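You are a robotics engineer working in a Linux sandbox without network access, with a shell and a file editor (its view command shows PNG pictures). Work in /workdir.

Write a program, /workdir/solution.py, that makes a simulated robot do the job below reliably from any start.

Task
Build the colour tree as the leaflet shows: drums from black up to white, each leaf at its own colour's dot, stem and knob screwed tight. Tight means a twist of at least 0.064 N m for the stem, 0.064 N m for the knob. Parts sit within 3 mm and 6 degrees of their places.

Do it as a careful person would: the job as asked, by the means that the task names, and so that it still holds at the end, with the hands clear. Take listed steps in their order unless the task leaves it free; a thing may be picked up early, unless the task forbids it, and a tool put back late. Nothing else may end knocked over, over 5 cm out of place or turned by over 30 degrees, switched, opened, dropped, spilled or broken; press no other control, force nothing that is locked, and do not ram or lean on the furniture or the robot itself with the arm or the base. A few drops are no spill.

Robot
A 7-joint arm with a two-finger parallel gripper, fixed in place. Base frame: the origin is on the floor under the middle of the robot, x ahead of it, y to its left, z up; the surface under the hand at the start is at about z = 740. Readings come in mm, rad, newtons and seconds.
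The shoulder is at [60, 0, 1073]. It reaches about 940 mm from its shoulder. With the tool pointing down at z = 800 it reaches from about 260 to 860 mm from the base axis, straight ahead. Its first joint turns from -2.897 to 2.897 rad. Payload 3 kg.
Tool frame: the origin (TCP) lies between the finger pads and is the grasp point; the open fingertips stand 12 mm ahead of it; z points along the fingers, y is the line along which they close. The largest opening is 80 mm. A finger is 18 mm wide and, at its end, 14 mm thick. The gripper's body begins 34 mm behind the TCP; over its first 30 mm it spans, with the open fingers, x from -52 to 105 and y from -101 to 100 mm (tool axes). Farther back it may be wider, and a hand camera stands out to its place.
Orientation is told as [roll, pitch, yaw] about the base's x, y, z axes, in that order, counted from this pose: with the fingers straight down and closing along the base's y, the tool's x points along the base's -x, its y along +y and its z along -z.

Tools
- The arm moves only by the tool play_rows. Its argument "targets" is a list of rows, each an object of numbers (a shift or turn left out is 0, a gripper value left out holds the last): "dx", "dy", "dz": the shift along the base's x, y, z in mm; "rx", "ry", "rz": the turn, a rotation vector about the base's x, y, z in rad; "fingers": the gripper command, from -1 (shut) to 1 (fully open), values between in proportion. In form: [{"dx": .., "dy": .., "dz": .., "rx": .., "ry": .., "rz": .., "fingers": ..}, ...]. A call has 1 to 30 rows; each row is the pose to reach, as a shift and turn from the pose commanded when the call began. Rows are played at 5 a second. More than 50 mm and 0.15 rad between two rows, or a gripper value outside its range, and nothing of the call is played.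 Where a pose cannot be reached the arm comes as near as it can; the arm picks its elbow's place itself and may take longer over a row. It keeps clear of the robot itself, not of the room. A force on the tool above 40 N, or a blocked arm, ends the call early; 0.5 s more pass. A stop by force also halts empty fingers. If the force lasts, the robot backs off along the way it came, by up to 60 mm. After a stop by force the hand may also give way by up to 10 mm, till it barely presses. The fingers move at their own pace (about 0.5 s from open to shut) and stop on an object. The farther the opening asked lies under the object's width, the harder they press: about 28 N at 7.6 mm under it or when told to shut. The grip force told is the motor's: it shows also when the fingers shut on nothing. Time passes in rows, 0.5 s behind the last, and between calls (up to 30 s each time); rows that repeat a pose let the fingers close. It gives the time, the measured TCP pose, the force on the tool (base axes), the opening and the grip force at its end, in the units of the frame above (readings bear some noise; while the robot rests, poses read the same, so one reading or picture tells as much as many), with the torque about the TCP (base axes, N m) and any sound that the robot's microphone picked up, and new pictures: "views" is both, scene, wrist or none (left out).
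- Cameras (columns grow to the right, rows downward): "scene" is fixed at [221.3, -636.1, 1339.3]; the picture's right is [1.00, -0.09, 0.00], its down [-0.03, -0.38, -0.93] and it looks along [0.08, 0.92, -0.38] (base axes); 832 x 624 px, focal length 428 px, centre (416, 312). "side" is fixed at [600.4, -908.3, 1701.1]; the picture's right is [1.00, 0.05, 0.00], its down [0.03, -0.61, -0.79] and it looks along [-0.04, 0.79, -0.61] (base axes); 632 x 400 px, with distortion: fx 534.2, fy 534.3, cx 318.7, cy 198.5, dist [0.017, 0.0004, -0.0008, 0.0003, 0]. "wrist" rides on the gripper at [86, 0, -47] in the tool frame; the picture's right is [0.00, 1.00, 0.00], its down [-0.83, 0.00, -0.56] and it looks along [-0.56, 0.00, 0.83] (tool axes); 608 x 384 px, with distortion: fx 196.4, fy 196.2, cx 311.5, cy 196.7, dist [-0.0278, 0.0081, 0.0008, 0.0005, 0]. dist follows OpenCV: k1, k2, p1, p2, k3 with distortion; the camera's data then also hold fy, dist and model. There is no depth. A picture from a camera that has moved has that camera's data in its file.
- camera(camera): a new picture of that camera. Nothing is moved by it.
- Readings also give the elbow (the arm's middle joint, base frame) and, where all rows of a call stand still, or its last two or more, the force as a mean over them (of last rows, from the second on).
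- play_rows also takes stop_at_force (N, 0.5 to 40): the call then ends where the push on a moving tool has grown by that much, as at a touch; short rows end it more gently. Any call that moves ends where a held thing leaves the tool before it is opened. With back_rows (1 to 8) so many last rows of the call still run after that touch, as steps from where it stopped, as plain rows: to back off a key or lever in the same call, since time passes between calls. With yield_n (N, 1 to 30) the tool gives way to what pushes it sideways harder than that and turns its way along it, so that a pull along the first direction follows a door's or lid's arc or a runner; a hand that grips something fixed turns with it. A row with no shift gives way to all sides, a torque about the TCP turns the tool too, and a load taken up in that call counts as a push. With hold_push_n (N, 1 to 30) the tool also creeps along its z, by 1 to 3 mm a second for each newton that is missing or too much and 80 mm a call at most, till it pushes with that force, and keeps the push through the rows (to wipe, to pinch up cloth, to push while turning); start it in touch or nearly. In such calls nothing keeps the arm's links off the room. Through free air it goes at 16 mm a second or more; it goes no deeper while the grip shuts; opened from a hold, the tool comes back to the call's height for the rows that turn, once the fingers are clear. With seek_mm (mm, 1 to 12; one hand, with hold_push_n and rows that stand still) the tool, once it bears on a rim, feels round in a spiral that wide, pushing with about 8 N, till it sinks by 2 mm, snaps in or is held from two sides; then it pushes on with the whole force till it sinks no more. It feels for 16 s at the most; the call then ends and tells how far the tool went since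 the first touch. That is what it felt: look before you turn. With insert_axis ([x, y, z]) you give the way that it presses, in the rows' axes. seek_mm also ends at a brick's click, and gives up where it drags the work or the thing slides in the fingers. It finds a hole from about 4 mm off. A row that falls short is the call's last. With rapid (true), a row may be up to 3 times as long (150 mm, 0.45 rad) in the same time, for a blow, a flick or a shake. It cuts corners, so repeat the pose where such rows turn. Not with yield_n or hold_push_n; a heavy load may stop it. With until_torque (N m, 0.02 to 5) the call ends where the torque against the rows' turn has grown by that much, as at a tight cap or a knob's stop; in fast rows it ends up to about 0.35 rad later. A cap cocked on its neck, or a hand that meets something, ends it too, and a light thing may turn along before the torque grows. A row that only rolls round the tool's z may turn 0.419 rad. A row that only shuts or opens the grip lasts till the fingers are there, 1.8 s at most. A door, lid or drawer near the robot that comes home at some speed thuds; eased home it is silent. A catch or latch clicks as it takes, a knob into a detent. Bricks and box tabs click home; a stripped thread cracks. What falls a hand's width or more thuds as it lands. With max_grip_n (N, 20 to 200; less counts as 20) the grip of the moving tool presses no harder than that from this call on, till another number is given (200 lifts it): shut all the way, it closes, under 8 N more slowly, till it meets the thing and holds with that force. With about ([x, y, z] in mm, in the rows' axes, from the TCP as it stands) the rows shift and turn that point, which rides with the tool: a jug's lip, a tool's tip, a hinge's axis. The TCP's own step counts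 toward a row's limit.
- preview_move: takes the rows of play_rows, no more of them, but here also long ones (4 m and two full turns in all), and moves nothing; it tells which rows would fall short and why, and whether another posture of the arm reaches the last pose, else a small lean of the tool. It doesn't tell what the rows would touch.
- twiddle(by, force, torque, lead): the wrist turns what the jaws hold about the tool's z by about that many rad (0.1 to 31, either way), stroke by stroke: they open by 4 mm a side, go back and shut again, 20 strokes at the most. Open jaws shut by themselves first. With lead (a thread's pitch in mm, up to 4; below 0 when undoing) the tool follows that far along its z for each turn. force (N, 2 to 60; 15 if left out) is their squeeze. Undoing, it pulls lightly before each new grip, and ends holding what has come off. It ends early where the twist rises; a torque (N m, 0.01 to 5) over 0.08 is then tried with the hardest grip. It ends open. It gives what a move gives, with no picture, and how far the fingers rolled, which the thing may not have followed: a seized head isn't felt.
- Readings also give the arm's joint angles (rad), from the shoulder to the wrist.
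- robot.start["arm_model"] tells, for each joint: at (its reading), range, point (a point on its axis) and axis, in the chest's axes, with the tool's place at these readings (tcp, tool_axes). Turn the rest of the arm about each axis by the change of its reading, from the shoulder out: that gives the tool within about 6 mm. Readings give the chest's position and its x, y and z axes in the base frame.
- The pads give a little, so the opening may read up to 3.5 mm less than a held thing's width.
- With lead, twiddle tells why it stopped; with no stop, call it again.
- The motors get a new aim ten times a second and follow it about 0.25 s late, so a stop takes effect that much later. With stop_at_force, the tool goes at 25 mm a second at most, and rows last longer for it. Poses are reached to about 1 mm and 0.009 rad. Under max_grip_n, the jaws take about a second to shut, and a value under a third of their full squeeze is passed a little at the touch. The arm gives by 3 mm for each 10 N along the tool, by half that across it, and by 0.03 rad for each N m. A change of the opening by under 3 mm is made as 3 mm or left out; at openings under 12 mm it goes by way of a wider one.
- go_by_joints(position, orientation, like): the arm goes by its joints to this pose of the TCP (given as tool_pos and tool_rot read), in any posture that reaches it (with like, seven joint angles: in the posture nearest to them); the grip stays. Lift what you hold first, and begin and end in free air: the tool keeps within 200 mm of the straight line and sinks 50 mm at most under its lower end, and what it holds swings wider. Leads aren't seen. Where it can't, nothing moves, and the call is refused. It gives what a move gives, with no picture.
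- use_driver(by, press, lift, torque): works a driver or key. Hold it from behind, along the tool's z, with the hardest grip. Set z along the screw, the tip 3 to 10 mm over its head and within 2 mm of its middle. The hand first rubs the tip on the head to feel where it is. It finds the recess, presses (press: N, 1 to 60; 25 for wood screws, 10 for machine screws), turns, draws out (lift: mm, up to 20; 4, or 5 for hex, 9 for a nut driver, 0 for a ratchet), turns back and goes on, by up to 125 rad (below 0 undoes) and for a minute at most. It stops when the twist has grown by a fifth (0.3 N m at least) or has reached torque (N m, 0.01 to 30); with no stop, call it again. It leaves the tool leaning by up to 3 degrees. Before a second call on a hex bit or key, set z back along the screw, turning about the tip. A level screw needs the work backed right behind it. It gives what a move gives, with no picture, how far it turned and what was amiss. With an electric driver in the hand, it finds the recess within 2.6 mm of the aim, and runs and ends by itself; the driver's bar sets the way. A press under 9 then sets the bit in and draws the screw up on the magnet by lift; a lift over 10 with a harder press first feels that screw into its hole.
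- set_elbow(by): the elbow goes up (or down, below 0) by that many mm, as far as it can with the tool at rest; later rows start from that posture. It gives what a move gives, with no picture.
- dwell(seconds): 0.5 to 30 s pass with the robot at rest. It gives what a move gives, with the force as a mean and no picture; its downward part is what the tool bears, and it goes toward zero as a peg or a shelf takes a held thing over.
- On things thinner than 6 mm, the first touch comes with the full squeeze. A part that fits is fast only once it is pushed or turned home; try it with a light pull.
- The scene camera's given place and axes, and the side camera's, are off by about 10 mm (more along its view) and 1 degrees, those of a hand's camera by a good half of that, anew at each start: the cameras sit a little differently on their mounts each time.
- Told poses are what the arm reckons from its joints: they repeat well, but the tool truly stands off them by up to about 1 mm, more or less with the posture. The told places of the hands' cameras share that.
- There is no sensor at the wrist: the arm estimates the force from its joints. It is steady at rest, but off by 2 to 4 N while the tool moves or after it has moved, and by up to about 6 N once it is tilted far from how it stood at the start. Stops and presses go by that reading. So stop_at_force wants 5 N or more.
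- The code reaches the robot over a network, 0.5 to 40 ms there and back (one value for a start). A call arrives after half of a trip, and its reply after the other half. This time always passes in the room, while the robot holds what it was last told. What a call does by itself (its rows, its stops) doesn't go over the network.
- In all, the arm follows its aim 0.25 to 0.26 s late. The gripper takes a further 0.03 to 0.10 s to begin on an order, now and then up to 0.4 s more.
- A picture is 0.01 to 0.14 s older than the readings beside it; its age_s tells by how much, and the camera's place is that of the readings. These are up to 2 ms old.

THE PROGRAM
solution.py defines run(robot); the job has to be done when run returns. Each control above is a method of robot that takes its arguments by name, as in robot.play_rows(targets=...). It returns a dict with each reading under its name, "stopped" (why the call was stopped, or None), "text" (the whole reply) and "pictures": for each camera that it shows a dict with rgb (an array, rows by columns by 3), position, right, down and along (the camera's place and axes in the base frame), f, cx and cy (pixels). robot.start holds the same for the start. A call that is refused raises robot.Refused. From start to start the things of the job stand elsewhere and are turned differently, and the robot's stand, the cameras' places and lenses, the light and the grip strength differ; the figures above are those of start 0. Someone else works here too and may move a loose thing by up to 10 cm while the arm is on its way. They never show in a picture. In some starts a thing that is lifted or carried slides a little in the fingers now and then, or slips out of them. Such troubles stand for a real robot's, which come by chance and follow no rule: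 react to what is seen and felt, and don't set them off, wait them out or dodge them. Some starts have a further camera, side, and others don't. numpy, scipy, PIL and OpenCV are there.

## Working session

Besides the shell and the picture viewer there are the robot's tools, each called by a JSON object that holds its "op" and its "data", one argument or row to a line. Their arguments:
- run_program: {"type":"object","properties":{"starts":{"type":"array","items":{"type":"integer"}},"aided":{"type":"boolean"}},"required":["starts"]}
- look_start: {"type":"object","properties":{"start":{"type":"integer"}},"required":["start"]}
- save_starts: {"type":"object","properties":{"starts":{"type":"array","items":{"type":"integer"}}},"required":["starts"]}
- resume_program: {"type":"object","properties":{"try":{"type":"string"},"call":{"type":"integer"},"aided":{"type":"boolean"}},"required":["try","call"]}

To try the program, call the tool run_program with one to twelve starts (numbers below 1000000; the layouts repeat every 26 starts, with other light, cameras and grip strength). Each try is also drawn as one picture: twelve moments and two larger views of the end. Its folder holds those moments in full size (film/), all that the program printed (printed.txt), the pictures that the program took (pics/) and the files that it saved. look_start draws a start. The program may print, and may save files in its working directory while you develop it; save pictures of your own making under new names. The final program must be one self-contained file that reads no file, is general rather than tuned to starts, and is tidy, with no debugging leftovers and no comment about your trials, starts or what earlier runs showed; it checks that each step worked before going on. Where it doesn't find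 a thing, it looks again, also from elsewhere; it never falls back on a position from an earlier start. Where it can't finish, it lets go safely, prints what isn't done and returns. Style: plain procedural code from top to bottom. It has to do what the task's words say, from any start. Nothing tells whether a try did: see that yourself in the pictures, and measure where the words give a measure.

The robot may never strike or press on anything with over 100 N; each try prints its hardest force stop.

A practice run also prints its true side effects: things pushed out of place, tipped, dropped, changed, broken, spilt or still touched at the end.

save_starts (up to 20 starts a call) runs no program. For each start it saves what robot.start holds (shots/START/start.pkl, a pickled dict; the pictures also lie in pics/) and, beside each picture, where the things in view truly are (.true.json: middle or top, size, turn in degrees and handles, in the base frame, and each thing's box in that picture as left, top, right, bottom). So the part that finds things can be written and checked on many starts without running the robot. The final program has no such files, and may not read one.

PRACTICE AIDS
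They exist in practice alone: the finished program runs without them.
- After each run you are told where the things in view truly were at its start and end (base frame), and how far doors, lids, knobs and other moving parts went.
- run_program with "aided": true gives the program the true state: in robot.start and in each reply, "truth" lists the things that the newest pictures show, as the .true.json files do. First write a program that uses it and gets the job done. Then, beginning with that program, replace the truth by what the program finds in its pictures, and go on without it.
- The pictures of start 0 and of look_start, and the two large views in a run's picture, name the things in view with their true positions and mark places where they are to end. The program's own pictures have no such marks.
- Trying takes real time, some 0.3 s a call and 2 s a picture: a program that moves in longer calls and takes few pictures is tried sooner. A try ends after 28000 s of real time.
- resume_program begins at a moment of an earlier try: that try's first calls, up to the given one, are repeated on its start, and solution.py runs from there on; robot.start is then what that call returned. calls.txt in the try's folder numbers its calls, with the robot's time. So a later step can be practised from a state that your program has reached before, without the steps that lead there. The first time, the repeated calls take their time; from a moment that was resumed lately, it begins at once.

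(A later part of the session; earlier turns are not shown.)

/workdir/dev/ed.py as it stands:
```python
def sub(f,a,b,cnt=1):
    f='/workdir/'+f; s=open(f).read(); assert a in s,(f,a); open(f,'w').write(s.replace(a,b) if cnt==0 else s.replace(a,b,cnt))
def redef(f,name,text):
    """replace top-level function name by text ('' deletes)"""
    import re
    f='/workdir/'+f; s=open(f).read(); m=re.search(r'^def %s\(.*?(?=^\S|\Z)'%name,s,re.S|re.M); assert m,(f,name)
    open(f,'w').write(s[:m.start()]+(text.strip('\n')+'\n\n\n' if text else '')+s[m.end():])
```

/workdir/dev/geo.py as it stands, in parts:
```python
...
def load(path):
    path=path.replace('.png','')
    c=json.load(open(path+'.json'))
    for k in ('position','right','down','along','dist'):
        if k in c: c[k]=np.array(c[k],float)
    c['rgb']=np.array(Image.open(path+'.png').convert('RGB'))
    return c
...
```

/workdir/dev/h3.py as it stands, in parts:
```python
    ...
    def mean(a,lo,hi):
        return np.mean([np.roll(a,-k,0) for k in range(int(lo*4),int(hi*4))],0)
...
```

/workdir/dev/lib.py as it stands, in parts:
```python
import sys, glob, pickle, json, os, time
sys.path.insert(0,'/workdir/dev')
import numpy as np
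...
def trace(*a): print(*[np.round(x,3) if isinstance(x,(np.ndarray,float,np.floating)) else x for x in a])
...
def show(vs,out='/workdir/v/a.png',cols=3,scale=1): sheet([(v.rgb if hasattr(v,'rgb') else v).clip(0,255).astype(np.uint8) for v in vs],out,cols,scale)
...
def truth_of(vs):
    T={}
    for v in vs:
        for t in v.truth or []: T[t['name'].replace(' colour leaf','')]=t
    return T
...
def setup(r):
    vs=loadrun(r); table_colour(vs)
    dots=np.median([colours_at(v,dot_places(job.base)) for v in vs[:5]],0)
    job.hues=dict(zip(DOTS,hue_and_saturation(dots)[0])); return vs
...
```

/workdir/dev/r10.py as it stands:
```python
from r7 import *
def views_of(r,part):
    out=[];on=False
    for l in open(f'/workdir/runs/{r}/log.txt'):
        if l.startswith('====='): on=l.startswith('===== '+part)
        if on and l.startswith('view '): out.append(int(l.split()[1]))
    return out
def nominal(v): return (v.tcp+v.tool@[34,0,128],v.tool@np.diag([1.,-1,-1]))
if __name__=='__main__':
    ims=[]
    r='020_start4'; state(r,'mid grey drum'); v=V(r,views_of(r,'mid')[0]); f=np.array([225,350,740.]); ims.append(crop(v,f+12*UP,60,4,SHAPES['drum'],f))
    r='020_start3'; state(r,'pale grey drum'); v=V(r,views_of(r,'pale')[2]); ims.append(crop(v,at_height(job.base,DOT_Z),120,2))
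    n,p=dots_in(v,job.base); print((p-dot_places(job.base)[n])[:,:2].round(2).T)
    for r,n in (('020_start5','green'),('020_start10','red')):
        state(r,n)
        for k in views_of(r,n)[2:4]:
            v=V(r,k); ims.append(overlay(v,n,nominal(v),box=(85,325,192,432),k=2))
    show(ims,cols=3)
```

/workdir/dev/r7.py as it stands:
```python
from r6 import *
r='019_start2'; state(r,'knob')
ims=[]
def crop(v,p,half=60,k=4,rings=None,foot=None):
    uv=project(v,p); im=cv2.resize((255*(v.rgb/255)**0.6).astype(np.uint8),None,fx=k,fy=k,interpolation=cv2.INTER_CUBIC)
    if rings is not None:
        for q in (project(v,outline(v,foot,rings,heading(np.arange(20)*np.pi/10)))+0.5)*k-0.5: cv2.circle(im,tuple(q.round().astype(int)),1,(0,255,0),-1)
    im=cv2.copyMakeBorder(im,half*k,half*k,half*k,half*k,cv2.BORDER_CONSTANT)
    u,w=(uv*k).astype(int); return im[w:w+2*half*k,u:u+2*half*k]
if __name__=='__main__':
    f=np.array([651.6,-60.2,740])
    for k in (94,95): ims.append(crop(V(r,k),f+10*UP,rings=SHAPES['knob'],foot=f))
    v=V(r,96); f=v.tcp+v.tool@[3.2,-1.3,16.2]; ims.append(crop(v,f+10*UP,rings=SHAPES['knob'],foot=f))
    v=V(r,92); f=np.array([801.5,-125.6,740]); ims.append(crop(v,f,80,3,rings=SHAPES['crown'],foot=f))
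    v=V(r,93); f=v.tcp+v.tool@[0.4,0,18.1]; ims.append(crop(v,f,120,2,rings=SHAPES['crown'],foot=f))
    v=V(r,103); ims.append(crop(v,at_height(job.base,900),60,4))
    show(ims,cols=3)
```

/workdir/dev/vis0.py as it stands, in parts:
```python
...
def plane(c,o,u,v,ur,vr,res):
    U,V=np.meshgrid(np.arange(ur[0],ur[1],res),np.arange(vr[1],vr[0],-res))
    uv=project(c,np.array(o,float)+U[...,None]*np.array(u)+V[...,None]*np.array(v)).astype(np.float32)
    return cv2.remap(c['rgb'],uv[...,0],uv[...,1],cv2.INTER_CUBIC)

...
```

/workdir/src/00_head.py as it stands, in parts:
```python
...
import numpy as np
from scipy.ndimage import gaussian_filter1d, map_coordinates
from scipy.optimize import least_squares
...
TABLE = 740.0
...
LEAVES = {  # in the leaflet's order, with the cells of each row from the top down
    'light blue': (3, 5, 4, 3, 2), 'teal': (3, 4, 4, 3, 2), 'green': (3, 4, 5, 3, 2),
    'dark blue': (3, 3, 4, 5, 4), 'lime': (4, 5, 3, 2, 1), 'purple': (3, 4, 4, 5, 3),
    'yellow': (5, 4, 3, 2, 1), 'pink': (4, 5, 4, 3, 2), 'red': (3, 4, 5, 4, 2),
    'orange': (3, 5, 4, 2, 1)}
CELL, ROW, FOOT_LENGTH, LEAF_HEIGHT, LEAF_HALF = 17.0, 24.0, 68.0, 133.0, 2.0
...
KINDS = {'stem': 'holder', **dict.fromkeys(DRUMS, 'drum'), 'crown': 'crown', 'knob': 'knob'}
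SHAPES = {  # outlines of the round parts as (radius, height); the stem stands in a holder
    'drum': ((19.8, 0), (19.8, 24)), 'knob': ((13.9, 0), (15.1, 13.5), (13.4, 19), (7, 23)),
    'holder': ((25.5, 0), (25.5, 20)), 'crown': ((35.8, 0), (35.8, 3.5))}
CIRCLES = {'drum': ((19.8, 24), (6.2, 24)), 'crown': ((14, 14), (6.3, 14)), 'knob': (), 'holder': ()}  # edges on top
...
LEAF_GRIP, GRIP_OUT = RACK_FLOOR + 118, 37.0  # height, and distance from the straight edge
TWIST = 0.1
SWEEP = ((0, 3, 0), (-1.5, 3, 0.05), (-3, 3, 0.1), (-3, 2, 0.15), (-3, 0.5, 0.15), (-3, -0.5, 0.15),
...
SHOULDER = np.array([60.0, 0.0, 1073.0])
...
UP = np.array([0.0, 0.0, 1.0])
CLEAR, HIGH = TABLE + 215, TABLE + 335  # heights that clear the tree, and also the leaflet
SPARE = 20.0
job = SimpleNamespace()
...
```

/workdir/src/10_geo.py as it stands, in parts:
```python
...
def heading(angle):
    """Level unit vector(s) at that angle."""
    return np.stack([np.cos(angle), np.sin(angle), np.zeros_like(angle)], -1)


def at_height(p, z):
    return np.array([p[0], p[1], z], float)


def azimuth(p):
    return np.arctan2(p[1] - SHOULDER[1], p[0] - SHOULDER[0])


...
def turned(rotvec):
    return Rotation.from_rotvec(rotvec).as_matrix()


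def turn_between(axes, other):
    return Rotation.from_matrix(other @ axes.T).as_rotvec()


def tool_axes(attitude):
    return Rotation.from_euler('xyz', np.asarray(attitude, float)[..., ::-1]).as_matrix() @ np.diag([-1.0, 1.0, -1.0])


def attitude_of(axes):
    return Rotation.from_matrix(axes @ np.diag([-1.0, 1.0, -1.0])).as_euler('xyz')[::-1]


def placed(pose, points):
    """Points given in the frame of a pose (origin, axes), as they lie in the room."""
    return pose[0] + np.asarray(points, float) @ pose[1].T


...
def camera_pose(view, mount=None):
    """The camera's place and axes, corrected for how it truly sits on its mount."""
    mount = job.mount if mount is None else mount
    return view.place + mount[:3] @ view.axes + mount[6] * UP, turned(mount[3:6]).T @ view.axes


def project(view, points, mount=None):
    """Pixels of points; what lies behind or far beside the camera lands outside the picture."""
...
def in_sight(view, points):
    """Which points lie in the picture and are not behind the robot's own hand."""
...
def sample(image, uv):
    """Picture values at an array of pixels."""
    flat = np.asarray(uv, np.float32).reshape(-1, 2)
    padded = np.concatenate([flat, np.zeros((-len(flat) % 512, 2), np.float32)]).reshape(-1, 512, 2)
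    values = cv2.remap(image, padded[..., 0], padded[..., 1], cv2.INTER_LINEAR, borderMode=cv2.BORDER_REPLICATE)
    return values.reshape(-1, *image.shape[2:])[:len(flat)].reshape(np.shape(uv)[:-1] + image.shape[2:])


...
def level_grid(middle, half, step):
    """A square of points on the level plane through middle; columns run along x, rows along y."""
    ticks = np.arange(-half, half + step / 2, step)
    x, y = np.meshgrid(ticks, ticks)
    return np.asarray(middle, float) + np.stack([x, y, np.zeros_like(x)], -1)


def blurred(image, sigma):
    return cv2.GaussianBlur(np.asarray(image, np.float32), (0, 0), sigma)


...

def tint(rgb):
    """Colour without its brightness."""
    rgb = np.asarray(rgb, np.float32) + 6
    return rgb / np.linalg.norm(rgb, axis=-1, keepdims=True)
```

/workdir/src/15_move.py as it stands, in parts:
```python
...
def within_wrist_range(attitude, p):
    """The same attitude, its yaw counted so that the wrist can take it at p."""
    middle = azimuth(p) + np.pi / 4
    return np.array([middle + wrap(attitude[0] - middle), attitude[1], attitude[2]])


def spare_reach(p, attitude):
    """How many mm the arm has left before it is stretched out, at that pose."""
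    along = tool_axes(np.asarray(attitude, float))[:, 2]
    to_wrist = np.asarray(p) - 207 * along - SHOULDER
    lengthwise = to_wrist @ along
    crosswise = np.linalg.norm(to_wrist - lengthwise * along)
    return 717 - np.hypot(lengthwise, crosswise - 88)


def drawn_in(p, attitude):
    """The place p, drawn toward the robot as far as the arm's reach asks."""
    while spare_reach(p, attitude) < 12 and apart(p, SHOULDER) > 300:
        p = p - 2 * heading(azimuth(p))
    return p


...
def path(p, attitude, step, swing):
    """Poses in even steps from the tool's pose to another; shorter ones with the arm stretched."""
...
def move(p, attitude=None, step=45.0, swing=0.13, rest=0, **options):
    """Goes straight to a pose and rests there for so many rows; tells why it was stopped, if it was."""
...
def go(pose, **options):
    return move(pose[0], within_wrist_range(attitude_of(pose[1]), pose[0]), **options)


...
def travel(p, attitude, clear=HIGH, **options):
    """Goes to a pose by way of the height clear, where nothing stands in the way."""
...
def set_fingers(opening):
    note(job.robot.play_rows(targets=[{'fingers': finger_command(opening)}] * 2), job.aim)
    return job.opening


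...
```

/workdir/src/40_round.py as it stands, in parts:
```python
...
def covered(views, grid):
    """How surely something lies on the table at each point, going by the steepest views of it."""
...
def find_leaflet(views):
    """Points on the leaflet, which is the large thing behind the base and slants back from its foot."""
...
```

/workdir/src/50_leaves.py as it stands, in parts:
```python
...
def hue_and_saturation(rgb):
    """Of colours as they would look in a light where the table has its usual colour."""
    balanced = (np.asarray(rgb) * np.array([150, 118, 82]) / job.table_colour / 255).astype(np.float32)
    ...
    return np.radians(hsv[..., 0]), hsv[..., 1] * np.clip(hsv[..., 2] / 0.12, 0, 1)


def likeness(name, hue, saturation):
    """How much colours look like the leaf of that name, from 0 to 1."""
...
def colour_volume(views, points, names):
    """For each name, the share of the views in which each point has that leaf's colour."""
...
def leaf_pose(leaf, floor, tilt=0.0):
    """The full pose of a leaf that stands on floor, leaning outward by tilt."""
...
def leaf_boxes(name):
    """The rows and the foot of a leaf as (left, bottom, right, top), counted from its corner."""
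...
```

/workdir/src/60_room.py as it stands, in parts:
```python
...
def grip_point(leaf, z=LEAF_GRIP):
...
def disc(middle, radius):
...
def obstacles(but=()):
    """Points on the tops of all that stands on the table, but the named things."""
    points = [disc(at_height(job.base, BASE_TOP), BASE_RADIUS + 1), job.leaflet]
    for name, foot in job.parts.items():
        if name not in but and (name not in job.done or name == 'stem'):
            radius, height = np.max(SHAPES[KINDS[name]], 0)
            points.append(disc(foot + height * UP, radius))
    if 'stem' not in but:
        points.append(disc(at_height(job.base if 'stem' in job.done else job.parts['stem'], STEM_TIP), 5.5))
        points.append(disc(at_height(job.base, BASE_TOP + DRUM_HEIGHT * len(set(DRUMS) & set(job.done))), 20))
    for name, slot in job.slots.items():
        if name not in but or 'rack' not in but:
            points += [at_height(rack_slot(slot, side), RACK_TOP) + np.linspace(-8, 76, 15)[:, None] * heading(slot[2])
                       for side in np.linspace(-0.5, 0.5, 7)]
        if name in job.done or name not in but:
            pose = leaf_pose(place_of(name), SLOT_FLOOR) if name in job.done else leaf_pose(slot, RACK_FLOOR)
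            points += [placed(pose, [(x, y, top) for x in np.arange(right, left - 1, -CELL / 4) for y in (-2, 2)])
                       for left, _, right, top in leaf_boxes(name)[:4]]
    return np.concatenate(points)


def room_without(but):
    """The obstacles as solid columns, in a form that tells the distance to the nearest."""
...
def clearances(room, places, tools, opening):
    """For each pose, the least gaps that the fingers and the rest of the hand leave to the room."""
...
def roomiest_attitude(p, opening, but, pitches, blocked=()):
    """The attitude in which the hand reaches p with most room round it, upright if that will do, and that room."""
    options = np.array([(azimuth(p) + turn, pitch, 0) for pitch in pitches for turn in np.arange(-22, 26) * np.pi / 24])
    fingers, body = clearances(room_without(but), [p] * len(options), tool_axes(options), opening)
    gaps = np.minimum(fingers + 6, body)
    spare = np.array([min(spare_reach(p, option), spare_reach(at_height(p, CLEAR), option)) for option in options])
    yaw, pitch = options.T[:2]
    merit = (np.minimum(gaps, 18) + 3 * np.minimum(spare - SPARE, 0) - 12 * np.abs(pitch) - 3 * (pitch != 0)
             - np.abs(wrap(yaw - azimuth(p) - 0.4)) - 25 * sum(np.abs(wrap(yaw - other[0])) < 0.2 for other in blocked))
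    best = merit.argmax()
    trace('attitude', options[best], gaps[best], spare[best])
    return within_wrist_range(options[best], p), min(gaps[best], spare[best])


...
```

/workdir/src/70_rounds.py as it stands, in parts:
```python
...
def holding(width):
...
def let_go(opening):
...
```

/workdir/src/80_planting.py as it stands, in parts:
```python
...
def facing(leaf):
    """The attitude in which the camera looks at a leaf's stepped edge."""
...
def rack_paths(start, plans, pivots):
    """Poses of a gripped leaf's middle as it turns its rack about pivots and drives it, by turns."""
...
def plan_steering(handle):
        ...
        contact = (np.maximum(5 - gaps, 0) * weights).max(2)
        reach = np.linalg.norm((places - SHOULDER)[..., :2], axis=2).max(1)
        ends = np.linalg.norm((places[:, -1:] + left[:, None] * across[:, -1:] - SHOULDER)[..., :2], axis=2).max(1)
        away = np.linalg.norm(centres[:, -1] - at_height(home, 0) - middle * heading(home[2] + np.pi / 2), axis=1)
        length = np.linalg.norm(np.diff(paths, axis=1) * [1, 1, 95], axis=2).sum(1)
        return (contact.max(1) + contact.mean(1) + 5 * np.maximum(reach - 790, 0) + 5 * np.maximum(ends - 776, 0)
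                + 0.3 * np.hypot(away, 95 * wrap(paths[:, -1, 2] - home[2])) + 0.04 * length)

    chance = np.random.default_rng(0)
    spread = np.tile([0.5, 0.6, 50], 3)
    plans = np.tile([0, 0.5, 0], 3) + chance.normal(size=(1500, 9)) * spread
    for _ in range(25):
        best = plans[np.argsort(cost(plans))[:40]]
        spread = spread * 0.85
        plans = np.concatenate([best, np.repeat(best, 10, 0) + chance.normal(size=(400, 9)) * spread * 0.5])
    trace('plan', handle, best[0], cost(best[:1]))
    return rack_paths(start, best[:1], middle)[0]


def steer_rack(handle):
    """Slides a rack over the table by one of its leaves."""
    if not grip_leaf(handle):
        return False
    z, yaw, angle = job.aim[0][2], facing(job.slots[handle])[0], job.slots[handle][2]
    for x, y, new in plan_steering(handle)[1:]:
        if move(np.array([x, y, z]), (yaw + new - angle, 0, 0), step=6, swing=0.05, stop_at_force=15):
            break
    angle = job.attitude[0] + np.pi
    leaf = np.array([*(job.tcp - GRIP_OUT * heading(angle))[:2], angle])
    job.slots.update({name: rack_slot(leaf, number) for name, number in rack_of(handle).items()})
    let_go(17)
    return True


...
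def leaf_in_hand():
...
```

```bash
cd /workdir && python3 - <<'E'
import sys; sys.path.insert(0,'/workdir/dev')
from ed import *
sub('src/60_room.py','''            radius, height = np.max(SHAPES[KINDS[name]], 0)
            points.append(disc(foot + height * UP, radius))
''','''            points += [disc(foot + height * UP, radius) for radius, height in SHAPES[KINDS[name]] + CIRCLES[KINDS[name]]]
''')
sub('src/60_room.py','BASE_RADIUS + 1)','BASE_RADIUS + 2)')
sub('src/00_head.py','import gaussian_filter1d, map_coordinates','import distance_transform_edt, gaussian_filter1d, map_coordinates')
redef('src/15_move.py','spare_reach','''
def spare_reach(p, attitude):
    """How many mm the arm has left before it is stretched out, at that pose or at each of many."""
    along = tool_axes(attitude)[..., 2]
    to_wrist = np.asarray(p) - 207 * along - SHOULDER
    lengthwise = np.sum(to_wrist * along, -1)
    crosswise = np.linalg.norm(to_wrist - lengthwise[..., None] * along, axis=-1)
    return 717 - np.hypot(lengthwise, crosswise - 88)
''')
sub('src/10_geo.py',"as_euler('xyz')[::-1]","as_euler('xyz')[..., ::-1]")
sub('src/60_room.py',"spare = np.array([min(spare_reach(p, option), spare_reach(at_height(p, CLEAR), option)) for option in options])","spare = np.minimum(spare_reach(p, options), spare_reach(at_height(p, CLEAR), options))")
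E
cat > src/85_fallen.py <<'E'
# ---------------------------------------------------------------- picking up a fallen leaf
# A grip is the tool's pose in the leaf's frame, with the width that the fingers shut on.

def leaf_points(name, step):
    """Points spread evenly over a leaf's middle plane."""
    x, z = np.meshgrid(np.arange(step / 2 - FOOT_LENGTH, CELL, step), np.arange(step / 2, LEAF_HEIGHT, step))
    inside = sum((x >= left) & (x < right) & (z >= bottom) & (z < top) for left, bottom, right, top in leaf_boxes(name))
    return np.stack([x, 0 * x, z], -1)[inside > 0]


def edge_grip(name, row, slant, depth=0.0, way=1):
    """A grip on both ends of a row. At no slant the fingers point at the leaf's face; they reach through it and depth more."""
    left, bottom, right, top = leaf_boxes(name)[row]
    along, closing = np.array([0, np.cos(slant), -np.sin(slant)]), np.array([way, 0.0, 0.0])
    short = max(0, 9 * abs(along[1]) + 9 * abs(along[2]) - LEAF_HALF - depth)
    pad = np.array([(left + right) / 2, -short * np.sign(along[1]), (bottom + top) / 2])
    return pad - 3 * along, np.array([np.cross(closing, along), closing, along]).T, right - left


def all_grips(name):
    """The grips on a leaf's edges and faces that the leaf itself leaves room for, with their holds from 0 to 1."""
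    boxes, points = leaf_boxes(name), leaf_points(name, 1.7)
    grips = [edge_grip(name, row, slant, depth, way) for row in range(6) if boxes[row, 2] <= 0
             for slant in np.arange(24) * np.pi / 12 for depth in (0, 3, 8) for way in (-1, 1)]
    rim = {(x, 0, z) for left, bottom, right, top in boxes for x in np.arange(left, right + 1, CELL) for z in (bottom, top)}
    grips += [(np.array(p) - back * axes[:, 2], axes, 2 * LEAF_HALF) for p in rim for back in (4, -4)
              for axes in (turned([0, angle, 0]) * [way, way, 1] for angle in np.arange(16) * np.pi / 8 for way in (-1, 1))]
    usable = []
    for p, axes, width in grips:
        x, y, z = ((points - p) @ axes).T
        past = (np.abs(x) < 11) & (z < 14) & (np.abs(y) > width / 2)
        padded = (np.abs(x) < 9) & (z < 12) & (z > -6) & (np.abs(y) > width / 2 - 2.1)
        if not past.any() and z[(x > -55) & (x < 110)].min() > -27 and padded.sum() >= (40 if width < 5 else 3):
            usable.append((p, axes, width, min(1, padded.sum() / (90 if width < 5 else 20))))
    return usable


def opening_for(width):
    return min(80, width + 12)


def ease(room, places, tools, opening):
    """For each pose, the least of the hand's gaps to the room and of the arm's spare reach."""
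    gaps = [clearances(room, places - back * tools[:, :, 2], tools, opening) for back in (0, 15)]
    tips = places[:, 2] + 12 * tools[:, 2, 2] - 9 * np.abs(tools[:, 2, 0]) - (opening / 2 + 12) * np.abs(tools[:, 2, 1])
    fingers, body = np.min(gaps, 0)
    spare = spare_reach(places, attitude_of(tools)) - SPARE
    return np.min([np.minimum(fingers, tips - TABLE + 4) + 2, body, spare], 0)


def best_grip(name, pose, blocked):
    """The grip on a loose leaf that has the most room and hold, or None."""
    room, weight, best = room_without([name]), leaf_points(name, 8.5).mean(0), (-np.inf, None)
    grips = [grip for grip in all_grips(name) if (pose[1] @ grip[1])[2, 2] < -0.6]
    for width in {grip[2] for grip in grips}:
        alike = [grip for grip in grips if grip[2] == width]
        p, axes, _, hold = map(np.array, zip(*alike))
        places, tools = placed(pose, p), pose[1] @ axes
        gaps = ease(room, places, tools, opening_for(width))
        merit = np.minimum(gaps, 8) + 5 * hold - 6 * tools[:, 2, 2] - 0.04 * np.linalg.norm(p - weight, axis=1)
        merit -= 8 * sum(np.linalg.norm(places - other, axis=1) < 12 for other in blocked)
        merit[gaps < 0] = -np.inf
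        best = max(best, (merit.max(), alike[merit.argmax()]), key=lambda option: option[0])
    trace('grip', best[0], best[1] and (best[1][0], attitude_of(pose[1] @ best[1][1]), best[1][2:]))
    return best[1]


def take_loose_leaf(pose, grip):
    """Grips a loose leaf and lifts it; job.held is then its pose in the tool's frame."""
    p, tool, width = placed(pose, grip[0]), pose[1] @ grip[1], grip[2]
    attitude = within_wrist_range(attitude_of(tool), p)
    before = p - 15 * tool[:, 2]
    if not travel(at_height(before, max(CLEAR, p[2] + 50)), attitude, opening=opening_for(width)):
        if not move(before + 20 * UP, attitude, step=20) and not move(before, attitude, step=5, stop_at_force=8):
            move(p + 1.5 * tool[:, 2], attitude, step=3, rest=1, stop_at_force=6)
    trace('reached', job.tcp - p, job.reply['ft_force'])
    if np.linalg.norm(job.tcp - p) < 4:
        set_fingers(0)
        job.held, job.taken = ((pose[0] - job.tcp) @ job.tool, job.tool.T @ pose[1]), (job.tcp, attitude)
        trace('gripped', job.opening, width)
        if holding(width):
            move(job.tcp + 20 * UP, step=6)
            move(drawn_in(job.tcp + 130 * UP, attitude), step=20)
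            if holding(width):
                return True
    let_go(opening_for(width))
    return False


def free_spots():
    """Places on the table near the robot, with the distance from each to whatever is not bare table."""
    grid = level_grid(at_height(job.base, TABLE), 520, 5.0)
    bare = distance_transform_edt(blurred(covered(job.views, grid), 1) < 0.42) * 5
    return grid, bare


def upright_grip(name):
    """The edge grip in which a flat leaf can be stood up, for each face that may lie on top."""
    row = int(leaf_boxes(name)[0, 2] > 0)
    return {-1: edge_grip(name, row, np.pi / 4, 0, -1), 1: edge_grip(name, row, 3 * np.pi / 4, 0, 1)}


def carry_leaf_to(pose, lift):
    """Takes the held leaf to lift mm over that pose; tells whether it got there."""
    tool = pose[1] @ job.held[1].T
    p = pose[0] - tool @ job.held[0] + lift * UP
    width = job.opening
    return not travel(p + 25 * UP, attitude_of(tool)) and not go((p, tool), step=5, stop_at_force=8) and holding(width)


def lay_leaf_down(name, width):
    """Lays the held leaf flat on bare table, turned so that it can be stood up from there."""
    grid, bare = free_spots()
    room, points = room_without([name]), leaf_points(name, 4.25)
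    free = np.minimum(bare, room.query(grid + 4 * UP, distance_upper_bound=200)[0])
    free[np.abs(np.linalg.norm((grid - SHOULDER)[..., :2], axis=2) - 580) > 180] = 0
    spots = grid[::4, ::4][free[::4, ::4] > min(85, free.max() - 10)]
    spots, best = spots[::1 + len(spots) // 40], (-np.inf, None)
    for face, grip in upright_grip(name).items():
        for toward in np.arange(24) * np.pi / 12:
            flat = np.array([np.cross(face * UP, heading(toward)), face * UP, heading(toward)]).T
            shape = (points - points.mean(0)) @ flat.T + LEAF_HALF * UP
            corners, pointing = spots + shape[0] - flat @ points[0], flat @ job.held[1][2]
            again = ease(room, corners + flat @ grip[0], np.tile(flat @ grip[1], (len(spots), 1, 1)), opening_for(grip[2]))
            for steepest in (0.8, 0.35):
                lean = max(0, np.arccos(-pointing[2]) - steepest)
                hinge = shape[np.argmax(shape @ pointing)]
                turn = turned(lean * np.cross(UP, pointing) / np.hypot(pointing[0], pointing[1] + 1e-9))
                origins, tool = spots + hinge + (corners - spots - hinge) @ turn.T, turn @ flat @ job.held[1].T
                gaps = ease(room, origins - tool @ job.held[0], np.tile(tool, (len(spots), 1, 1)), opening_for(width))
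                merit = np.minimum(np.minimum(gaps, again), 6) + 0.02 * np.minimum(spare_reach(corners + flat @ grip[0], attitude_of(flat @ grip[1])), 150)
                merit += np.cos(toward - azimuth(spots.T) - np.pi) - 3 * lean - 100 * (lean > 1.3)
                k = merit.argmax()
                best = max(best, (merit[k], (origins[k], turn @ flat), (corners[k], flat), gaps[k], again[k]), key=lambda option: option[0])
    trace('lay', best[0], best[1][0], attitude_of(best[1][1] @ job.held[1].T), best[3:])
    if carry_leaf_to(best[1], 8):
        move(job.tcp - 12 * UP, step=3, stop_at_force=5)
    let_go(min(80, width + 30))
    return best[2]


def lean_leaf_on_holder(name, width):
    """Stands the held leaf against the stem's empty holder; gives the place of its foot, or None."""
    grid, bare = free_spots()
    room, holder, options = room_without([name]), job.parts['stem'], []
    for way in np.arange(24) * np.pi / 12:
        for side in (-1, 1):
            angle, middle = way + side * np.pi / 2, holder + 26.5 * heading(way)
            leaf = np.array([*(middle - 34 * heading(angle))[:2], angle])
            corner, axes = leaf_pose(leaf, TABLE)
            pose = corner, turned(-LEAN * heading(way + np.pi / 2)) @ axes
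            tool = pose[1] @ job.held[1].T
            p = corner - tool @ job.held[0]
            around = middle + np.array([(x, y) for x in (-45, 45) for y in (0, 25)]) @ [heading(angle), heading(way)]
            gaps = (ease(room, p[None], tool[None], opening_for(width))[0],
                    ease(room, grip_point(leaf, TABLE + 118)[None], tool_axes([facing(leaf)]), 40)[0],
                    sample(bare.astype(np.float32), (around - grid[0, 0])[:, :2] / 5).min())
            options.append((min(*gaps, 20) + 2 * tool[:, 2] @ heading(azimuth(p)), pose, way, leaf))
    merit, (corner, axes), way, leaf = max(options, key=lambda option: option[0])
    trace('lean', merit, leaf, attitude_of(axes @ job.held[1].T))
    if carry_leaf_to((corner + 10 * heading(way), axes), 5):
        move(job.tcp - 10 * heading(way), step=3)
        move(job.tcp - 10 * UP, step=2, stop_at_force=5)
        trace('stood', leaf_in_hand()[0] - corner, job.reply['ft_force'], job.opening)
    let_go(80)
    return leaf, way
E
sed -i 's/^TWIST = 0.1/TWIST, LEAN = 0.1, 0.06/' src/00_head.py
cat > dev/g1.py <<'E'
from lib import *
import time
vs=setup('026_start57')
vars(job).update(pickle.load(open('/workdir/runs/026_start57/state_a.pkl','rb')))
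job.leaflet=find_leaflet(job.views); print(len(job.leaflet), len(obstacles()))
t=time.time(); G=all_grips('light blue'); print(len(G),sum(g[2]<5 for g in G),time.time()-t)
a=np.radians(-101); ex=heading(a); ez=heading(a+np.pi/2); A=np.array([ex,np.cross(ez,ex),ez]).T
pose=(np.array([221,646,742.])-A@[-68+42.5,0,66.5],A); print(A)
g=best_grip('light blue',pose,[]); print(time.time()-t)
for f,g2 in upright_grip('light blue').items(): print(f,g2[0],g2[1], attitude_of(A@g2[1]))
job.held=(-g[0]@g[1],g[1].T)
import lib
lib.carry_leaf_to=lambda *a:False; lib.let_go=lambda *a:0
print(lay_leaf_down('light blue',g[2])); print(time.time()-t)
g=upright_grip('light blue')[1]; job.held=(-g[0]@g[1],g[1].T)
print(lean_leaf_on_holder('light blue',g[2])); print(time.time()-t)
E
cd dev && python3 g1.py
```

```text
1663 6820
744 382 0.7865493297576904
[[-0.191  0.     0.982]
 [-0.982 -0.    -0.191]
 [ 0.    -1.     0.   ]]
grip 16.585 (array([-34., -10.,  73.]), array([-0.192,  0.   ,  0.   ]), (np.float64(68.0), 1))
1.4526348114013672
-1 [-42.5   -12.849 123.121] [[-0.    -1.     0.   ]
 [-0.707  0.     0.707]
 [-0.707  0.    -0.707]] [-0.192  0.785  0.   ]
1 [-42.5    12.849 123.121] [[ 0.     1.     0.   ]
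 [ 0.707  0.    -0.707]
 [-0.707  0.    -0.707]] [-0.192 -0.785  3.142]
lay 10.0 [ 42.697 677.371 742.   ] [-1.571  0.     0.   ] (np.float64(6.0), np.float64(6.0))
(array([ 42.697, 677.371, 742.   ]), array([[-1., -0., -0.],
       [ 0., -0., -1.],
       [ 0., -1.,  0.]]))
3.5921847820281982
lean -18.459 [274.281 540.659   2.618] [ 1.047 -0.845  0.   ]
(array([274.281, 540.659,   2.618]), np.float64(1.0471975511965976))
4.462465286254883
```

```bash
cd /workdir/dev && cat > g2.py <<'E'
from r10 import *
import lib
lib.trace=lambda *a:None
def evid(view,name):
    h,s=hue_and_saturation(view.rgb); own=likeness(name,h,s); other=np.max([likeness(o,h,s) for o in LEAVES if o!=name],0)
    return own,other
ims=[]
for r,k0,name in (('025_start21',52,'red'),('025_start19',61,'purple'),('024_start30',43,'dark blue'),('024_start19',63,'dark blue'),('025_start60',45,'purple')):
    vs=setup(r); sv=vs[k0-1:k0+8]; t=truth_of(sv)[name]; c=np.array(t['centre']); print(r,t)
    sv=sorted([v for v in sv if in_sight(v,c)],key=lambda v:np.linalg.norm(v.place-c))[:3]
    for v in sv[:2]:
        ims.append(crop(v,c,50,3))
        own,other=evid(v,name); w=SimpleNamespace(**vars(v)); w.rgb=np.stack([own,own,np.maximum(own,other)],-1).astype(np.float32)*255
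        ims.append(crop(w,c,50,3))
show(ims,cols=4)
E
python3 g2.py
```

```text
025_start21 {'name': 'red colour leaf', 'centre': [565.0, 115.0, 742.0], 'size': [85.0, 4.0, 133.0], 'yaw': -1.0, 'tilt': 90, 'foot_top_z': [740.0, 744.0]}
025_start19 {'name': 'purple colour leaf', 'centre': [752.0, 179.0, 831.0], 'size': [85.0, 4.0, 133.0], 'yaw': -145.0, 'tilt': 21, 'foot_top_z': [768.0, 894.0]}
024_start30 {'name': 'dark blue colour leaf', 'centre': [710.0, 252.0, 758.0], 'size': [85.0, 4.0, 133.0], 'yaw': 141.0, 'tilt': 103, 'foot_top_z': [738.0, 777.0]}
024_start19 {'name': 'dark blue colour leaf', 'centre': [716.0, 388.0, 761.0], 'size': [85.0, 4.0, 133.0], 'yaw': 123.0, 'tilt': 75, 'foot_top_z': [739.0, 783.0]}
025_start60 {'name': 'purple colour leaf', 'centre': [738.0, 162.0, 778.0], 'size': [85.0, 4.0, 133.0], 'yaw': 30.0, 'tilt': 110, 'foot_top_z': [716.0, 841.0]}
```

View /workdir/v/a.png

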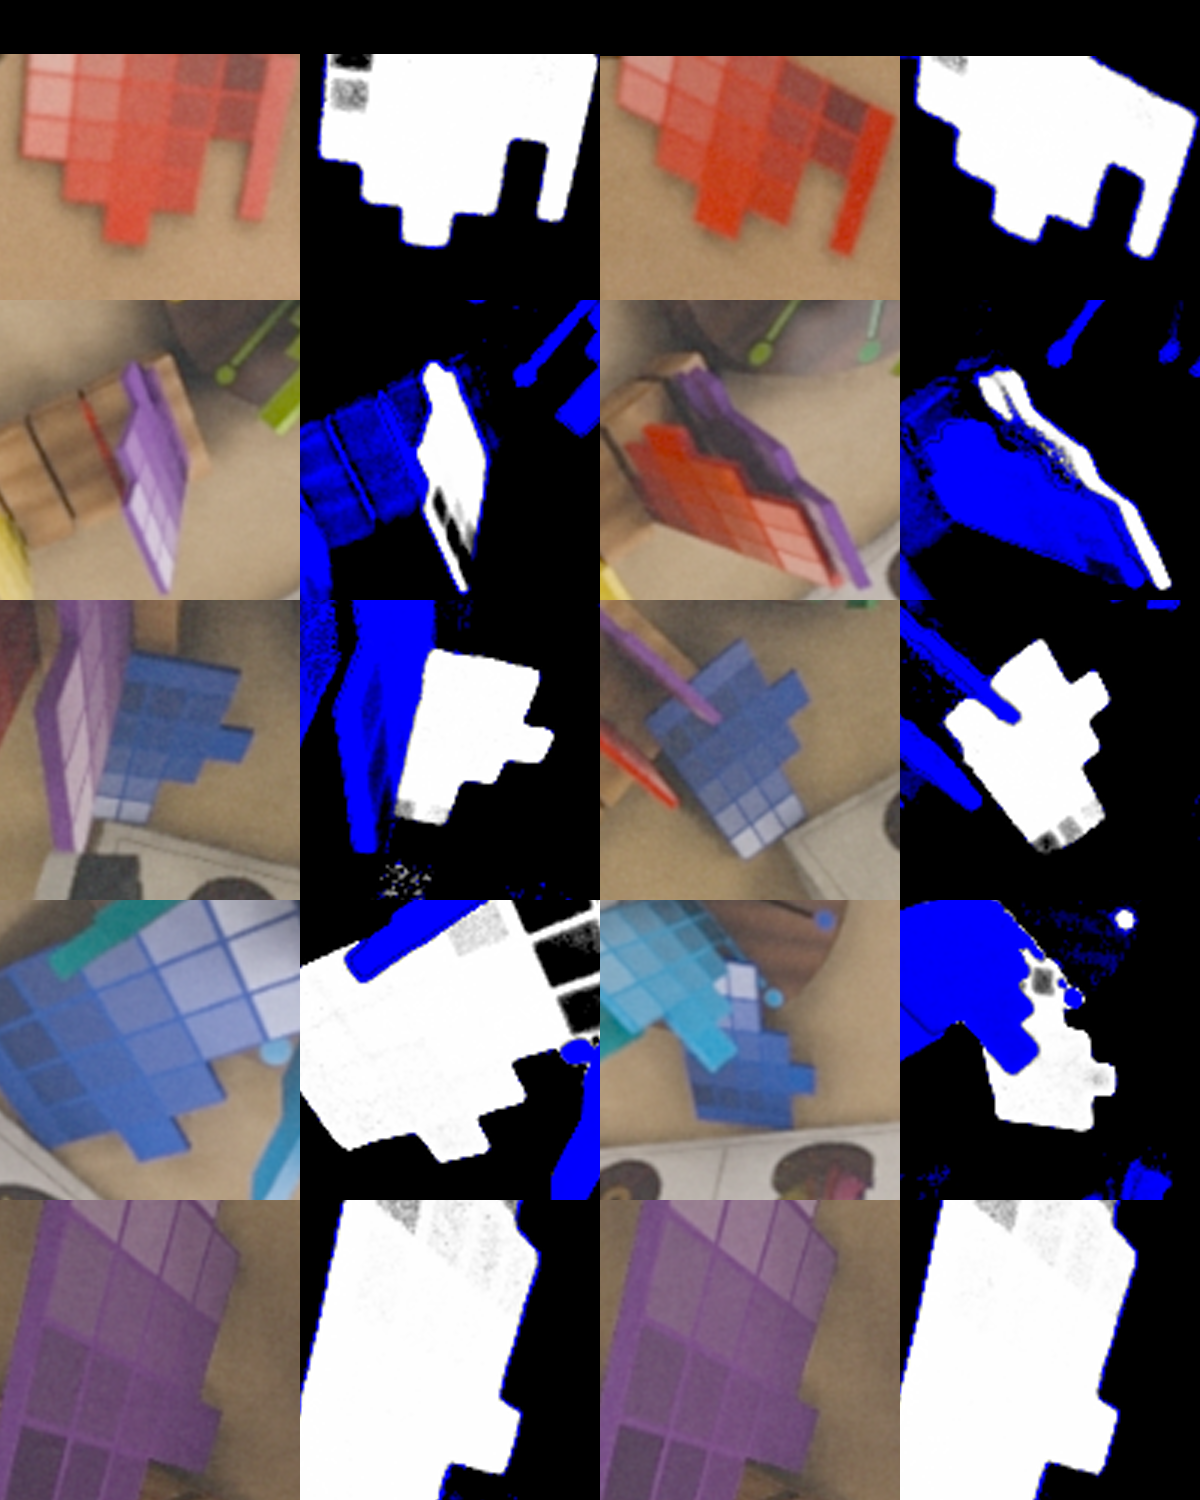

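```bash
cd /workdir && python3 - <<'E'
import sys; sys.path.insert(0,'/workdir/dev')
from ed import *
sub('src/10_geo.py','''def tint(''','''def evolve(cost, trials, spread, generations):
    """The row of least cost, bred from the best of the trials by ever smaller chance steps."""
    chance = np.random.default_rng(0)
    for generation in range(generations):
        best = trials[np.argsort(cost(trials))[:30]]
        steps = chance.normal(size=(300, len(spread))) * spread * 0.86 ** generation
        trials = np.concatenate([best, np.repeat(best, 10, 0) + steps])
    return best[0]


def tint(''')
s=open('src/80_planting.py').read()
a=s.index('    chance = np.random.default_rng(0)'); b=s.index('def steer_rack')
s=s[:a]+'''    spread = np.tile([0.5, 0.6, 50], 3)
    plans = np.tile([0, 0.5, 0], 3) + np.random.default_rng(1).normal(size=(1500, 9)) * spread
    plan = evolve(cost, plans, 0.45 * spread, 27)
    trace('plan', handle, plan, cost(plan[None]))
    return rack_paths(start, plan[None], middle)[0]


'''+s[b:]
open('src/80_planting.py','w').write(s)
sub('src/85_fallen.py','''def edge_grip(''','''def leaf_evidence(view, name):
    """For each pixel 1 where it has the leaf's colour, 0 where something may hide the leaf, else -1."""
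    hue, saturation = hue_and_saturation(view.rgb)
    own = likeness(name, hue, saturation).astype(np.float32)
    other = np.max([likeness(key, hue, saturation) for key in LEAVES if key != name], 0)
    pixels = np.stack(np.meshgrid(*map(np.arange, own.shape[::-1])), -1)
    rays = np.concatenate([(pixels - view.centre) / view.focal, np.ones_like(pixels[..., :1])], -1)
    place, axes = camera_pose(view)
    seen = cv2.erode(in_sight(view, place + 300 * rays @ axes).astype(np.uint8), np.ones((3, 3)), borderValue=0)
    return blurred(seen * np.minimum(2 * own - 1 + 0.8 * other * (1 - own), 1), 0.8)


def leaf_coloured_places(views, name):
    """The places that most views show in a leaf's colour, the likeliest first."""
    grid = level_grid(at_height(job.base, TABLE), 560, 7.0)
    grid = grid + np.arange(2, 170, 14)[:, None, None, None] * UP
    volume = np.array([blurred(layer, 2) for layer in colour_volume(views, grid, [name])[0]])
    plan = volume.max(0)
    peaks = (plan == cv2.dilate(plan, np.ones((21, 21)))) & (plan > 0.5 * plan.max())
    places = np.take_along_axis(grid, volume.argmax(0)[None, ..., None], 0)[0]
    return places[peaks][np.argsort(-plan[peaks])[:3]]


def fit_loose_leaf(views, name, middle):
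    """The pose near middle in which a leaf best covers its colour in the views, and the share that it covers."""
    evidence = [leaf_evidence(view, name) for view in views]
    centre = leaf_points(name, 2.0).mean(0)

    def cost(trials, points):
        axes = turned(trials[:, 3:])
        spots = trials[:, None, :3] + (points - centre) @ np.swapaxes(axes, 1, 2)
        weights = np.where(points[:, 2] > LEAF_HEIGHT - ROW, 0.7, 1.0)
        total = 0.3 * np.maximum(TABLE - 1 - spots[..., 2].min(1), 0) / len(views)
        for view, image in zip(views, evidence):
            ray = view.place - trials[:, :3]
            size = np.abs(np.sum(ray * axes[:, :, 1], 1)) / np.linalg.norm(ray, axis=1) + 0.06
            total = total - size * (sample(image, project(view, spots)) @ weights) / weights.sum() / len(views)
        return total

    rough, fine = leaf_points(name, 12.0), leaf_points(name, 4.0)
    fine[:, 1] = 1.8 * (-1) ** np.arange(len(fine))
    trials = np.c_[middle + np.random.default_rng(1).normal(size=(5000, 3)) * 14, Rotation.random(5000, 1).as_rotvec()]
    spread = np.array([8, 8, 8, 0.2, 0.2, 0.2])
    first = evolve(lambda trials: cost(trials, rough), trials, spread, 10)
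    flips = [np.r_[first[:3], turn_between(np.eye(3), turned(first[3:]) @ turned([0, angle, 0]) * [side, side, 1])]
             for angle in np.arange(4) * np.pi / 2 for side in (-1, 1)]
    flips = np.array([evolve(lambda trials: cost(trials, rough), np.tile(flip, (30, 1)), spread * 0.7, 12) for flip in flips])
    best = flips[np.argsort(cost(flips, fine))[:2]]
    best = np.array([evolve(lambda trials: cost(trials, fine), np.tile(flip, (30, 1)), spread * 0.2, 16) for flip in best])
    scores = -cost(best, fine)
    trace('fit', scores, -cost(flips, fine))
    best = best[scores.argmax()]
    axes = turned(best[3:])
    return (best[:3] - axes @ centre, axes), scores.max()


def edge_grip(''')
E
cd dev; cat > g3.py <<'E'
from r10 import *
import lib,time
def cmp(name,pose,t):
    c=placed(pose,[t['size'][0]/2-68,0,66.5]); return 'dc',(c-t['centre']).round(1),'tilt %.1f/%s'%(np.degrees(np.arccos(pose[1][2,2])),t['tilt']),'yaw %.1f/%s'%(np.degrees(np.arctan2(pose[1][1,0],pose[1][0,0])),t['yaw'])
def draw(v,name,pose,half=70,k=2):
    w=SimpleNamespace(**vars(v)); c=placed(pose,[-34,0,66])
    im=crop(v,c,half,k); o=project(v,c)
    for l,b,r,t in leaf_boxes(name):
        q=(project(v,placed(pose,[(l,0,b),(r,0,b),(r,0,t),(l,0,t)]))+0.5)*k-0.5-(o*k).astype(int)+half*k
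        cv2.polylines(im,[(q*16).astype(np.int32)],True,(255,255,255),1,cv2.LINE_AA,4)
    return im
if __name__=='__main__':
  ims=[]
  for r,k0,name in (('025_start21',52,'red'),('025_start19',61,'purple'),('024_start30',43,'dark blue'),('024_start19',63,'dark blue'),('025_start60',45,'purple')):
    vs=setup(r); sv=vs[k0-1:k0+8]; t=truth_of(sv)[name]; c=np.array(t['centre']); t0=time.time()
    P=leaf_coloured_places(sv,name); print(r,P,c,time.time()-t0)
    sv=sorted([v for v in sv if in_sight(v,P[0])],key=lambda v:np.linalg.norm(v.place-P[0]))[:5]
    pose,s=fit_loose_leaf(sv,name,P[0]); print(len(sv),*cmp(name,pose,t),time.time()-t0)
    ims+=[draw(v,name,pose) for v in sv[:2]]
  show(ims,cols=4)
E
python3 g3.py
```

```text
025_start21 [[558.74  107.802 756.   ]] [565. 115. 742.] 2.153169631958008
fit [0.868 0.658] [0.593 0.759 0.29  0.359 0.645 0.496 0.319 0.267]
5 dc [ 0.2 -2.7 -0.1] tilt 90.6/90 yaw -1.1/-1.0 8.59533405303955
025_start19 [[749.078 177.853 840.   ]] [752. 179. 831.] 2.435675859451294
fit [0.338 0.288] [0.261 0.319 0.269 0.23  0.274 0.275 0.244 0.267]
5 dc [ 0.4 -2.1  0.3] tilt 21.6/21 yaw -144.9/-145.0 7.568084955215454
024_start30 [[705.222 247.709 756.   ]] [710. 252. 758.] 1.7054638862609863
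fit [0.475 0.379] [0.25  0.469 0.245 0.325 0.373 0.236 0.344 0.319]
5 dc [ 0.6  1.9 -3.1] tilt 102.8/103 yaw 139.8/141.0 7.962706565856934
024_start19 [[749.095 408.788 742.   ]] [716. 388. 761.] 1.1768763065338135
fit [0.381 0.319] [0.374 0.205 0.11  0.308 0.112 0.12  0.197 0.119]
5 dc [ 2.8  0.6 -5.5] tilt 78.7/75 yaw 122.6/123.0 6.198092460632324
025_start60 [[755.878 157.625 770.   ]
 [510.878 521.625 854.   ]] [738. 162. 778.] 1.651137351989746
fit [0.41  0.315] [ 0.047  0.284  0.271 -0.03   0.15   0.194  0.022 -0.051]
4 dc [ 4.6 -1.1 -2.7] tilt 106.2/110 yaw 44.1/30.0 6.912073135375977
```

View /workdir/v/a.png

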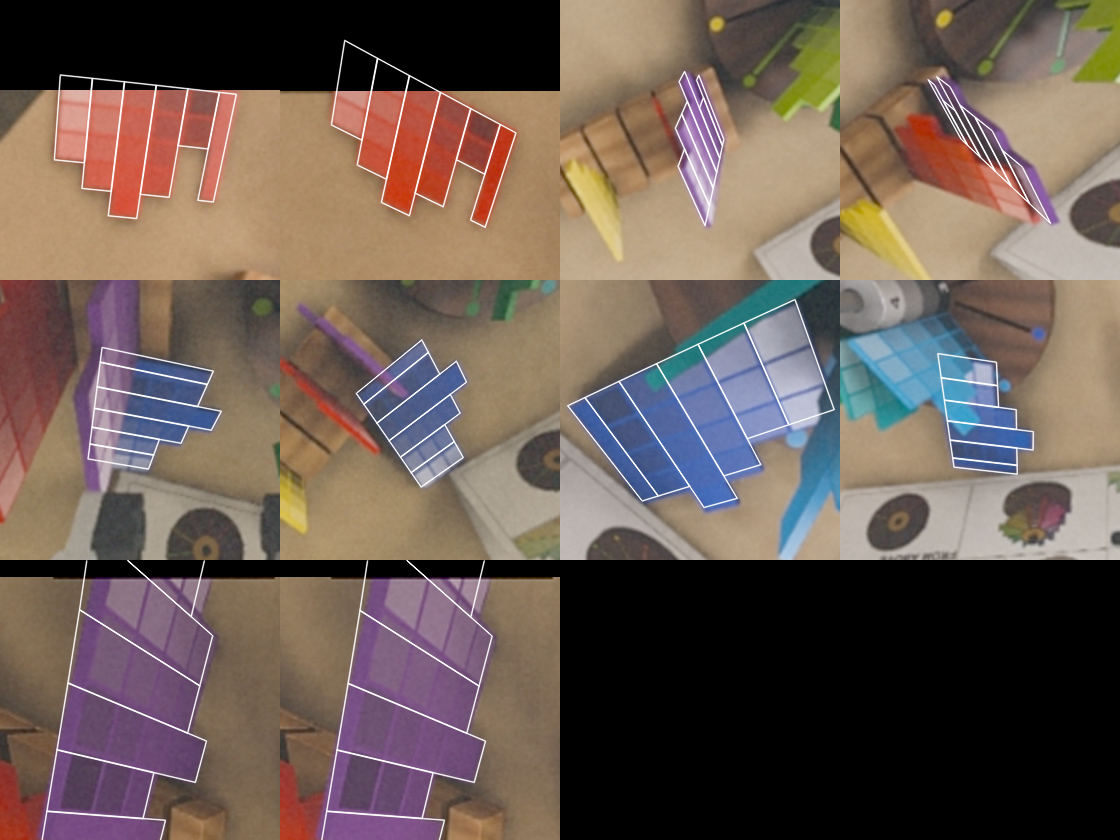

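```bash
cd /workdir && python3 - <<'E'
import sys; sys.path.insert(0,'/workdir/dev')
from ed import *
redef('src/85_fallen.py','leaf_points','''
def on_leaf(name, points):
    x, z = points[..., 0], points[..., 2]
    return sum((x >= left) & (x < right) & (z >= bottom) & (z < top) for left, bottom, right, top in leaf_boxes(name)) > 0


def leaf_points(name, step):
    """Points spread evenly over a leaf's middle plane."""
    x, z = np.meshgrid(np.arange(step / 2 - FOOT_LENGTH, CELL, step), np.arange(step / 2, LEAF_HEIGHT, step))
    points = np.stack([x, 0 * x, z], -1)
    return points[on_leaf(name, points)]


def leaf_rim(name):
    """Points along a leaf's outline, and the outward way at each."""
    points, ways = [], []
    for left, bottom, right, top in leaf_boxes(name):
        for x in np.arange(left + CELL / 6, right, CELL / 3):
            points, ways = points + [(x, 0, bottom), (x, 0, top)], ways + [(0, 0, -1), (0, 0, 1)]
        for z in np.arange(bottom + 3, top, 6):
            points, ways = points + [(left, 0, z), (right, 0, z)], ways + [(-1, 0, 0), (1, 0, 0)]
    points, ways = np.array(points), np.array(ways, float)
    outer = ~on_leaf(name, points + ways)
    return points[outer], ways[outer]
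''')
redef('src/85_fallen.py','fit_loose_leaf','''
def fit_loose_leaf(views, name, middle):
    """The pose near middle in which a leaf best fits its colour in the views, and how clearly its outline shows."""
    evidence = [leaf_evidence(view, name) for view in views]
    inner, (rim, ways) = leaf_points(name, 12.0), leaf_rim(name)
    centre = inner.mean(0)

    def area_cost(trials):
        axes = turned(trials[:, 3:])
        spots = trials[:, None, :3] + (inner - centre) @ np.swapaxes(axes, 1, 2)
        total = 0.3 * np.maximum(TABLE - spots[..., 2].min(1), 0)
        for view, image in zip(views, evidence):
            ray = (view.place - trials[:, :3]) / np.linalg.norm(view.place - middle)
            size = np.abs(np.sum(ray * axes[:, :, 1], 1)) / np.linalg.norm(ray, axis=1) ** 3 + 0.06
            total = total - size * sample(image, project(view, spots)).mean(1)
        return total

    def rim_cost(trials):
        axes = turned(trials[:, 3:])
        total = 0
        for view, image in zip(views, evidence):
            rays = (view.place - trials[:, None, :3]) @ axes + centre - rim
            edge = rim - centre - np.sign(rays[..., 1] * np.sum(rays * ways, 2))[..., None] * [0, LEAF_HALF, 0]
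            inside, outside = (sample(image, project(view, trials[:, None, :3] + (edge + out * ways) @ np.swapaxes(axes, 1, 2)))
                               for out in (-1.4, 2.0))
            total = total + (outside - inside).mean(1) / len(views)
        return total

    spread = np.array([8, 8, 8, 0.2, 0.2, 0.2])
    trials = np.c_[middle + np.random.default_rng(1).normal(size=(5000, 3)) * 14, Rotation.random(5000, 1).as_rotvec()]
    first = evolve(area_cost, trials, spread, 10)
    flips = [np.r_[first[:3], turn_between(np.eye(3), turned(first[3:]) @ turned([0, angle, 0]) * [side, side, 1])]
             for angle in np.arange(4) * np.pi / 2 for side in (-1, 1)]
    fits = np.array([evolve(area_cost, np.tile(flip, (30, 1)), 0.7 * spread, 14) for flip in flips])
    fits = np.array([evolve(rim_cost, np.tile(fit, (30, 1)), 0.2 * spread, 18) for fit in fits[np.argsort(area_cost(fits))[:2]]])
    trace('fit', -rim_cost(fits), -area_cost(fits))
    best = fits[np.argmin(rim_cost(fits) + area_cost(fits) / len(views))]
    return (best[:3] - turned(best[3:]) @ centre, turned(best[3:])), -rim_cost(best[None])[0]
''')
E
cd dev; python3 g3.py | grep -v "^0\|^ \["
```

```text
fit [0.992 0.491] [4.083 3.029]
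5 dc [ 0.  -2.2  1.2] tilt 90.2/90 yaw -1.0/-1.0 6.035255670547485
fit [0.512 0.211] [1.469 1.38 ]
5 dc [ 1.4 -0.5 -0.3] tilt 19.8/21 yaw -146.5/-145.0 5.880248069763184
fit [0.617 0.234] [2.368 1.285]
5 dc [ 0.2  0.5 -0.5] tilt 103.9/103 yaw 140.6/141.0 5.504105806350708
fit [0.609 0.403] [2.07 1.76]
5 dc [ 0.8  0.1 -0.6] tilt 76.3/75 yaw 122.3/123.0 5.773071050643921
fit [0.855 0.479] [ 1.744 -0.397]
4 dc [ 1.3 -0.2 -0.2] tilt 109.6/110 yaw 30.3/30.0 4.582267999649048
```

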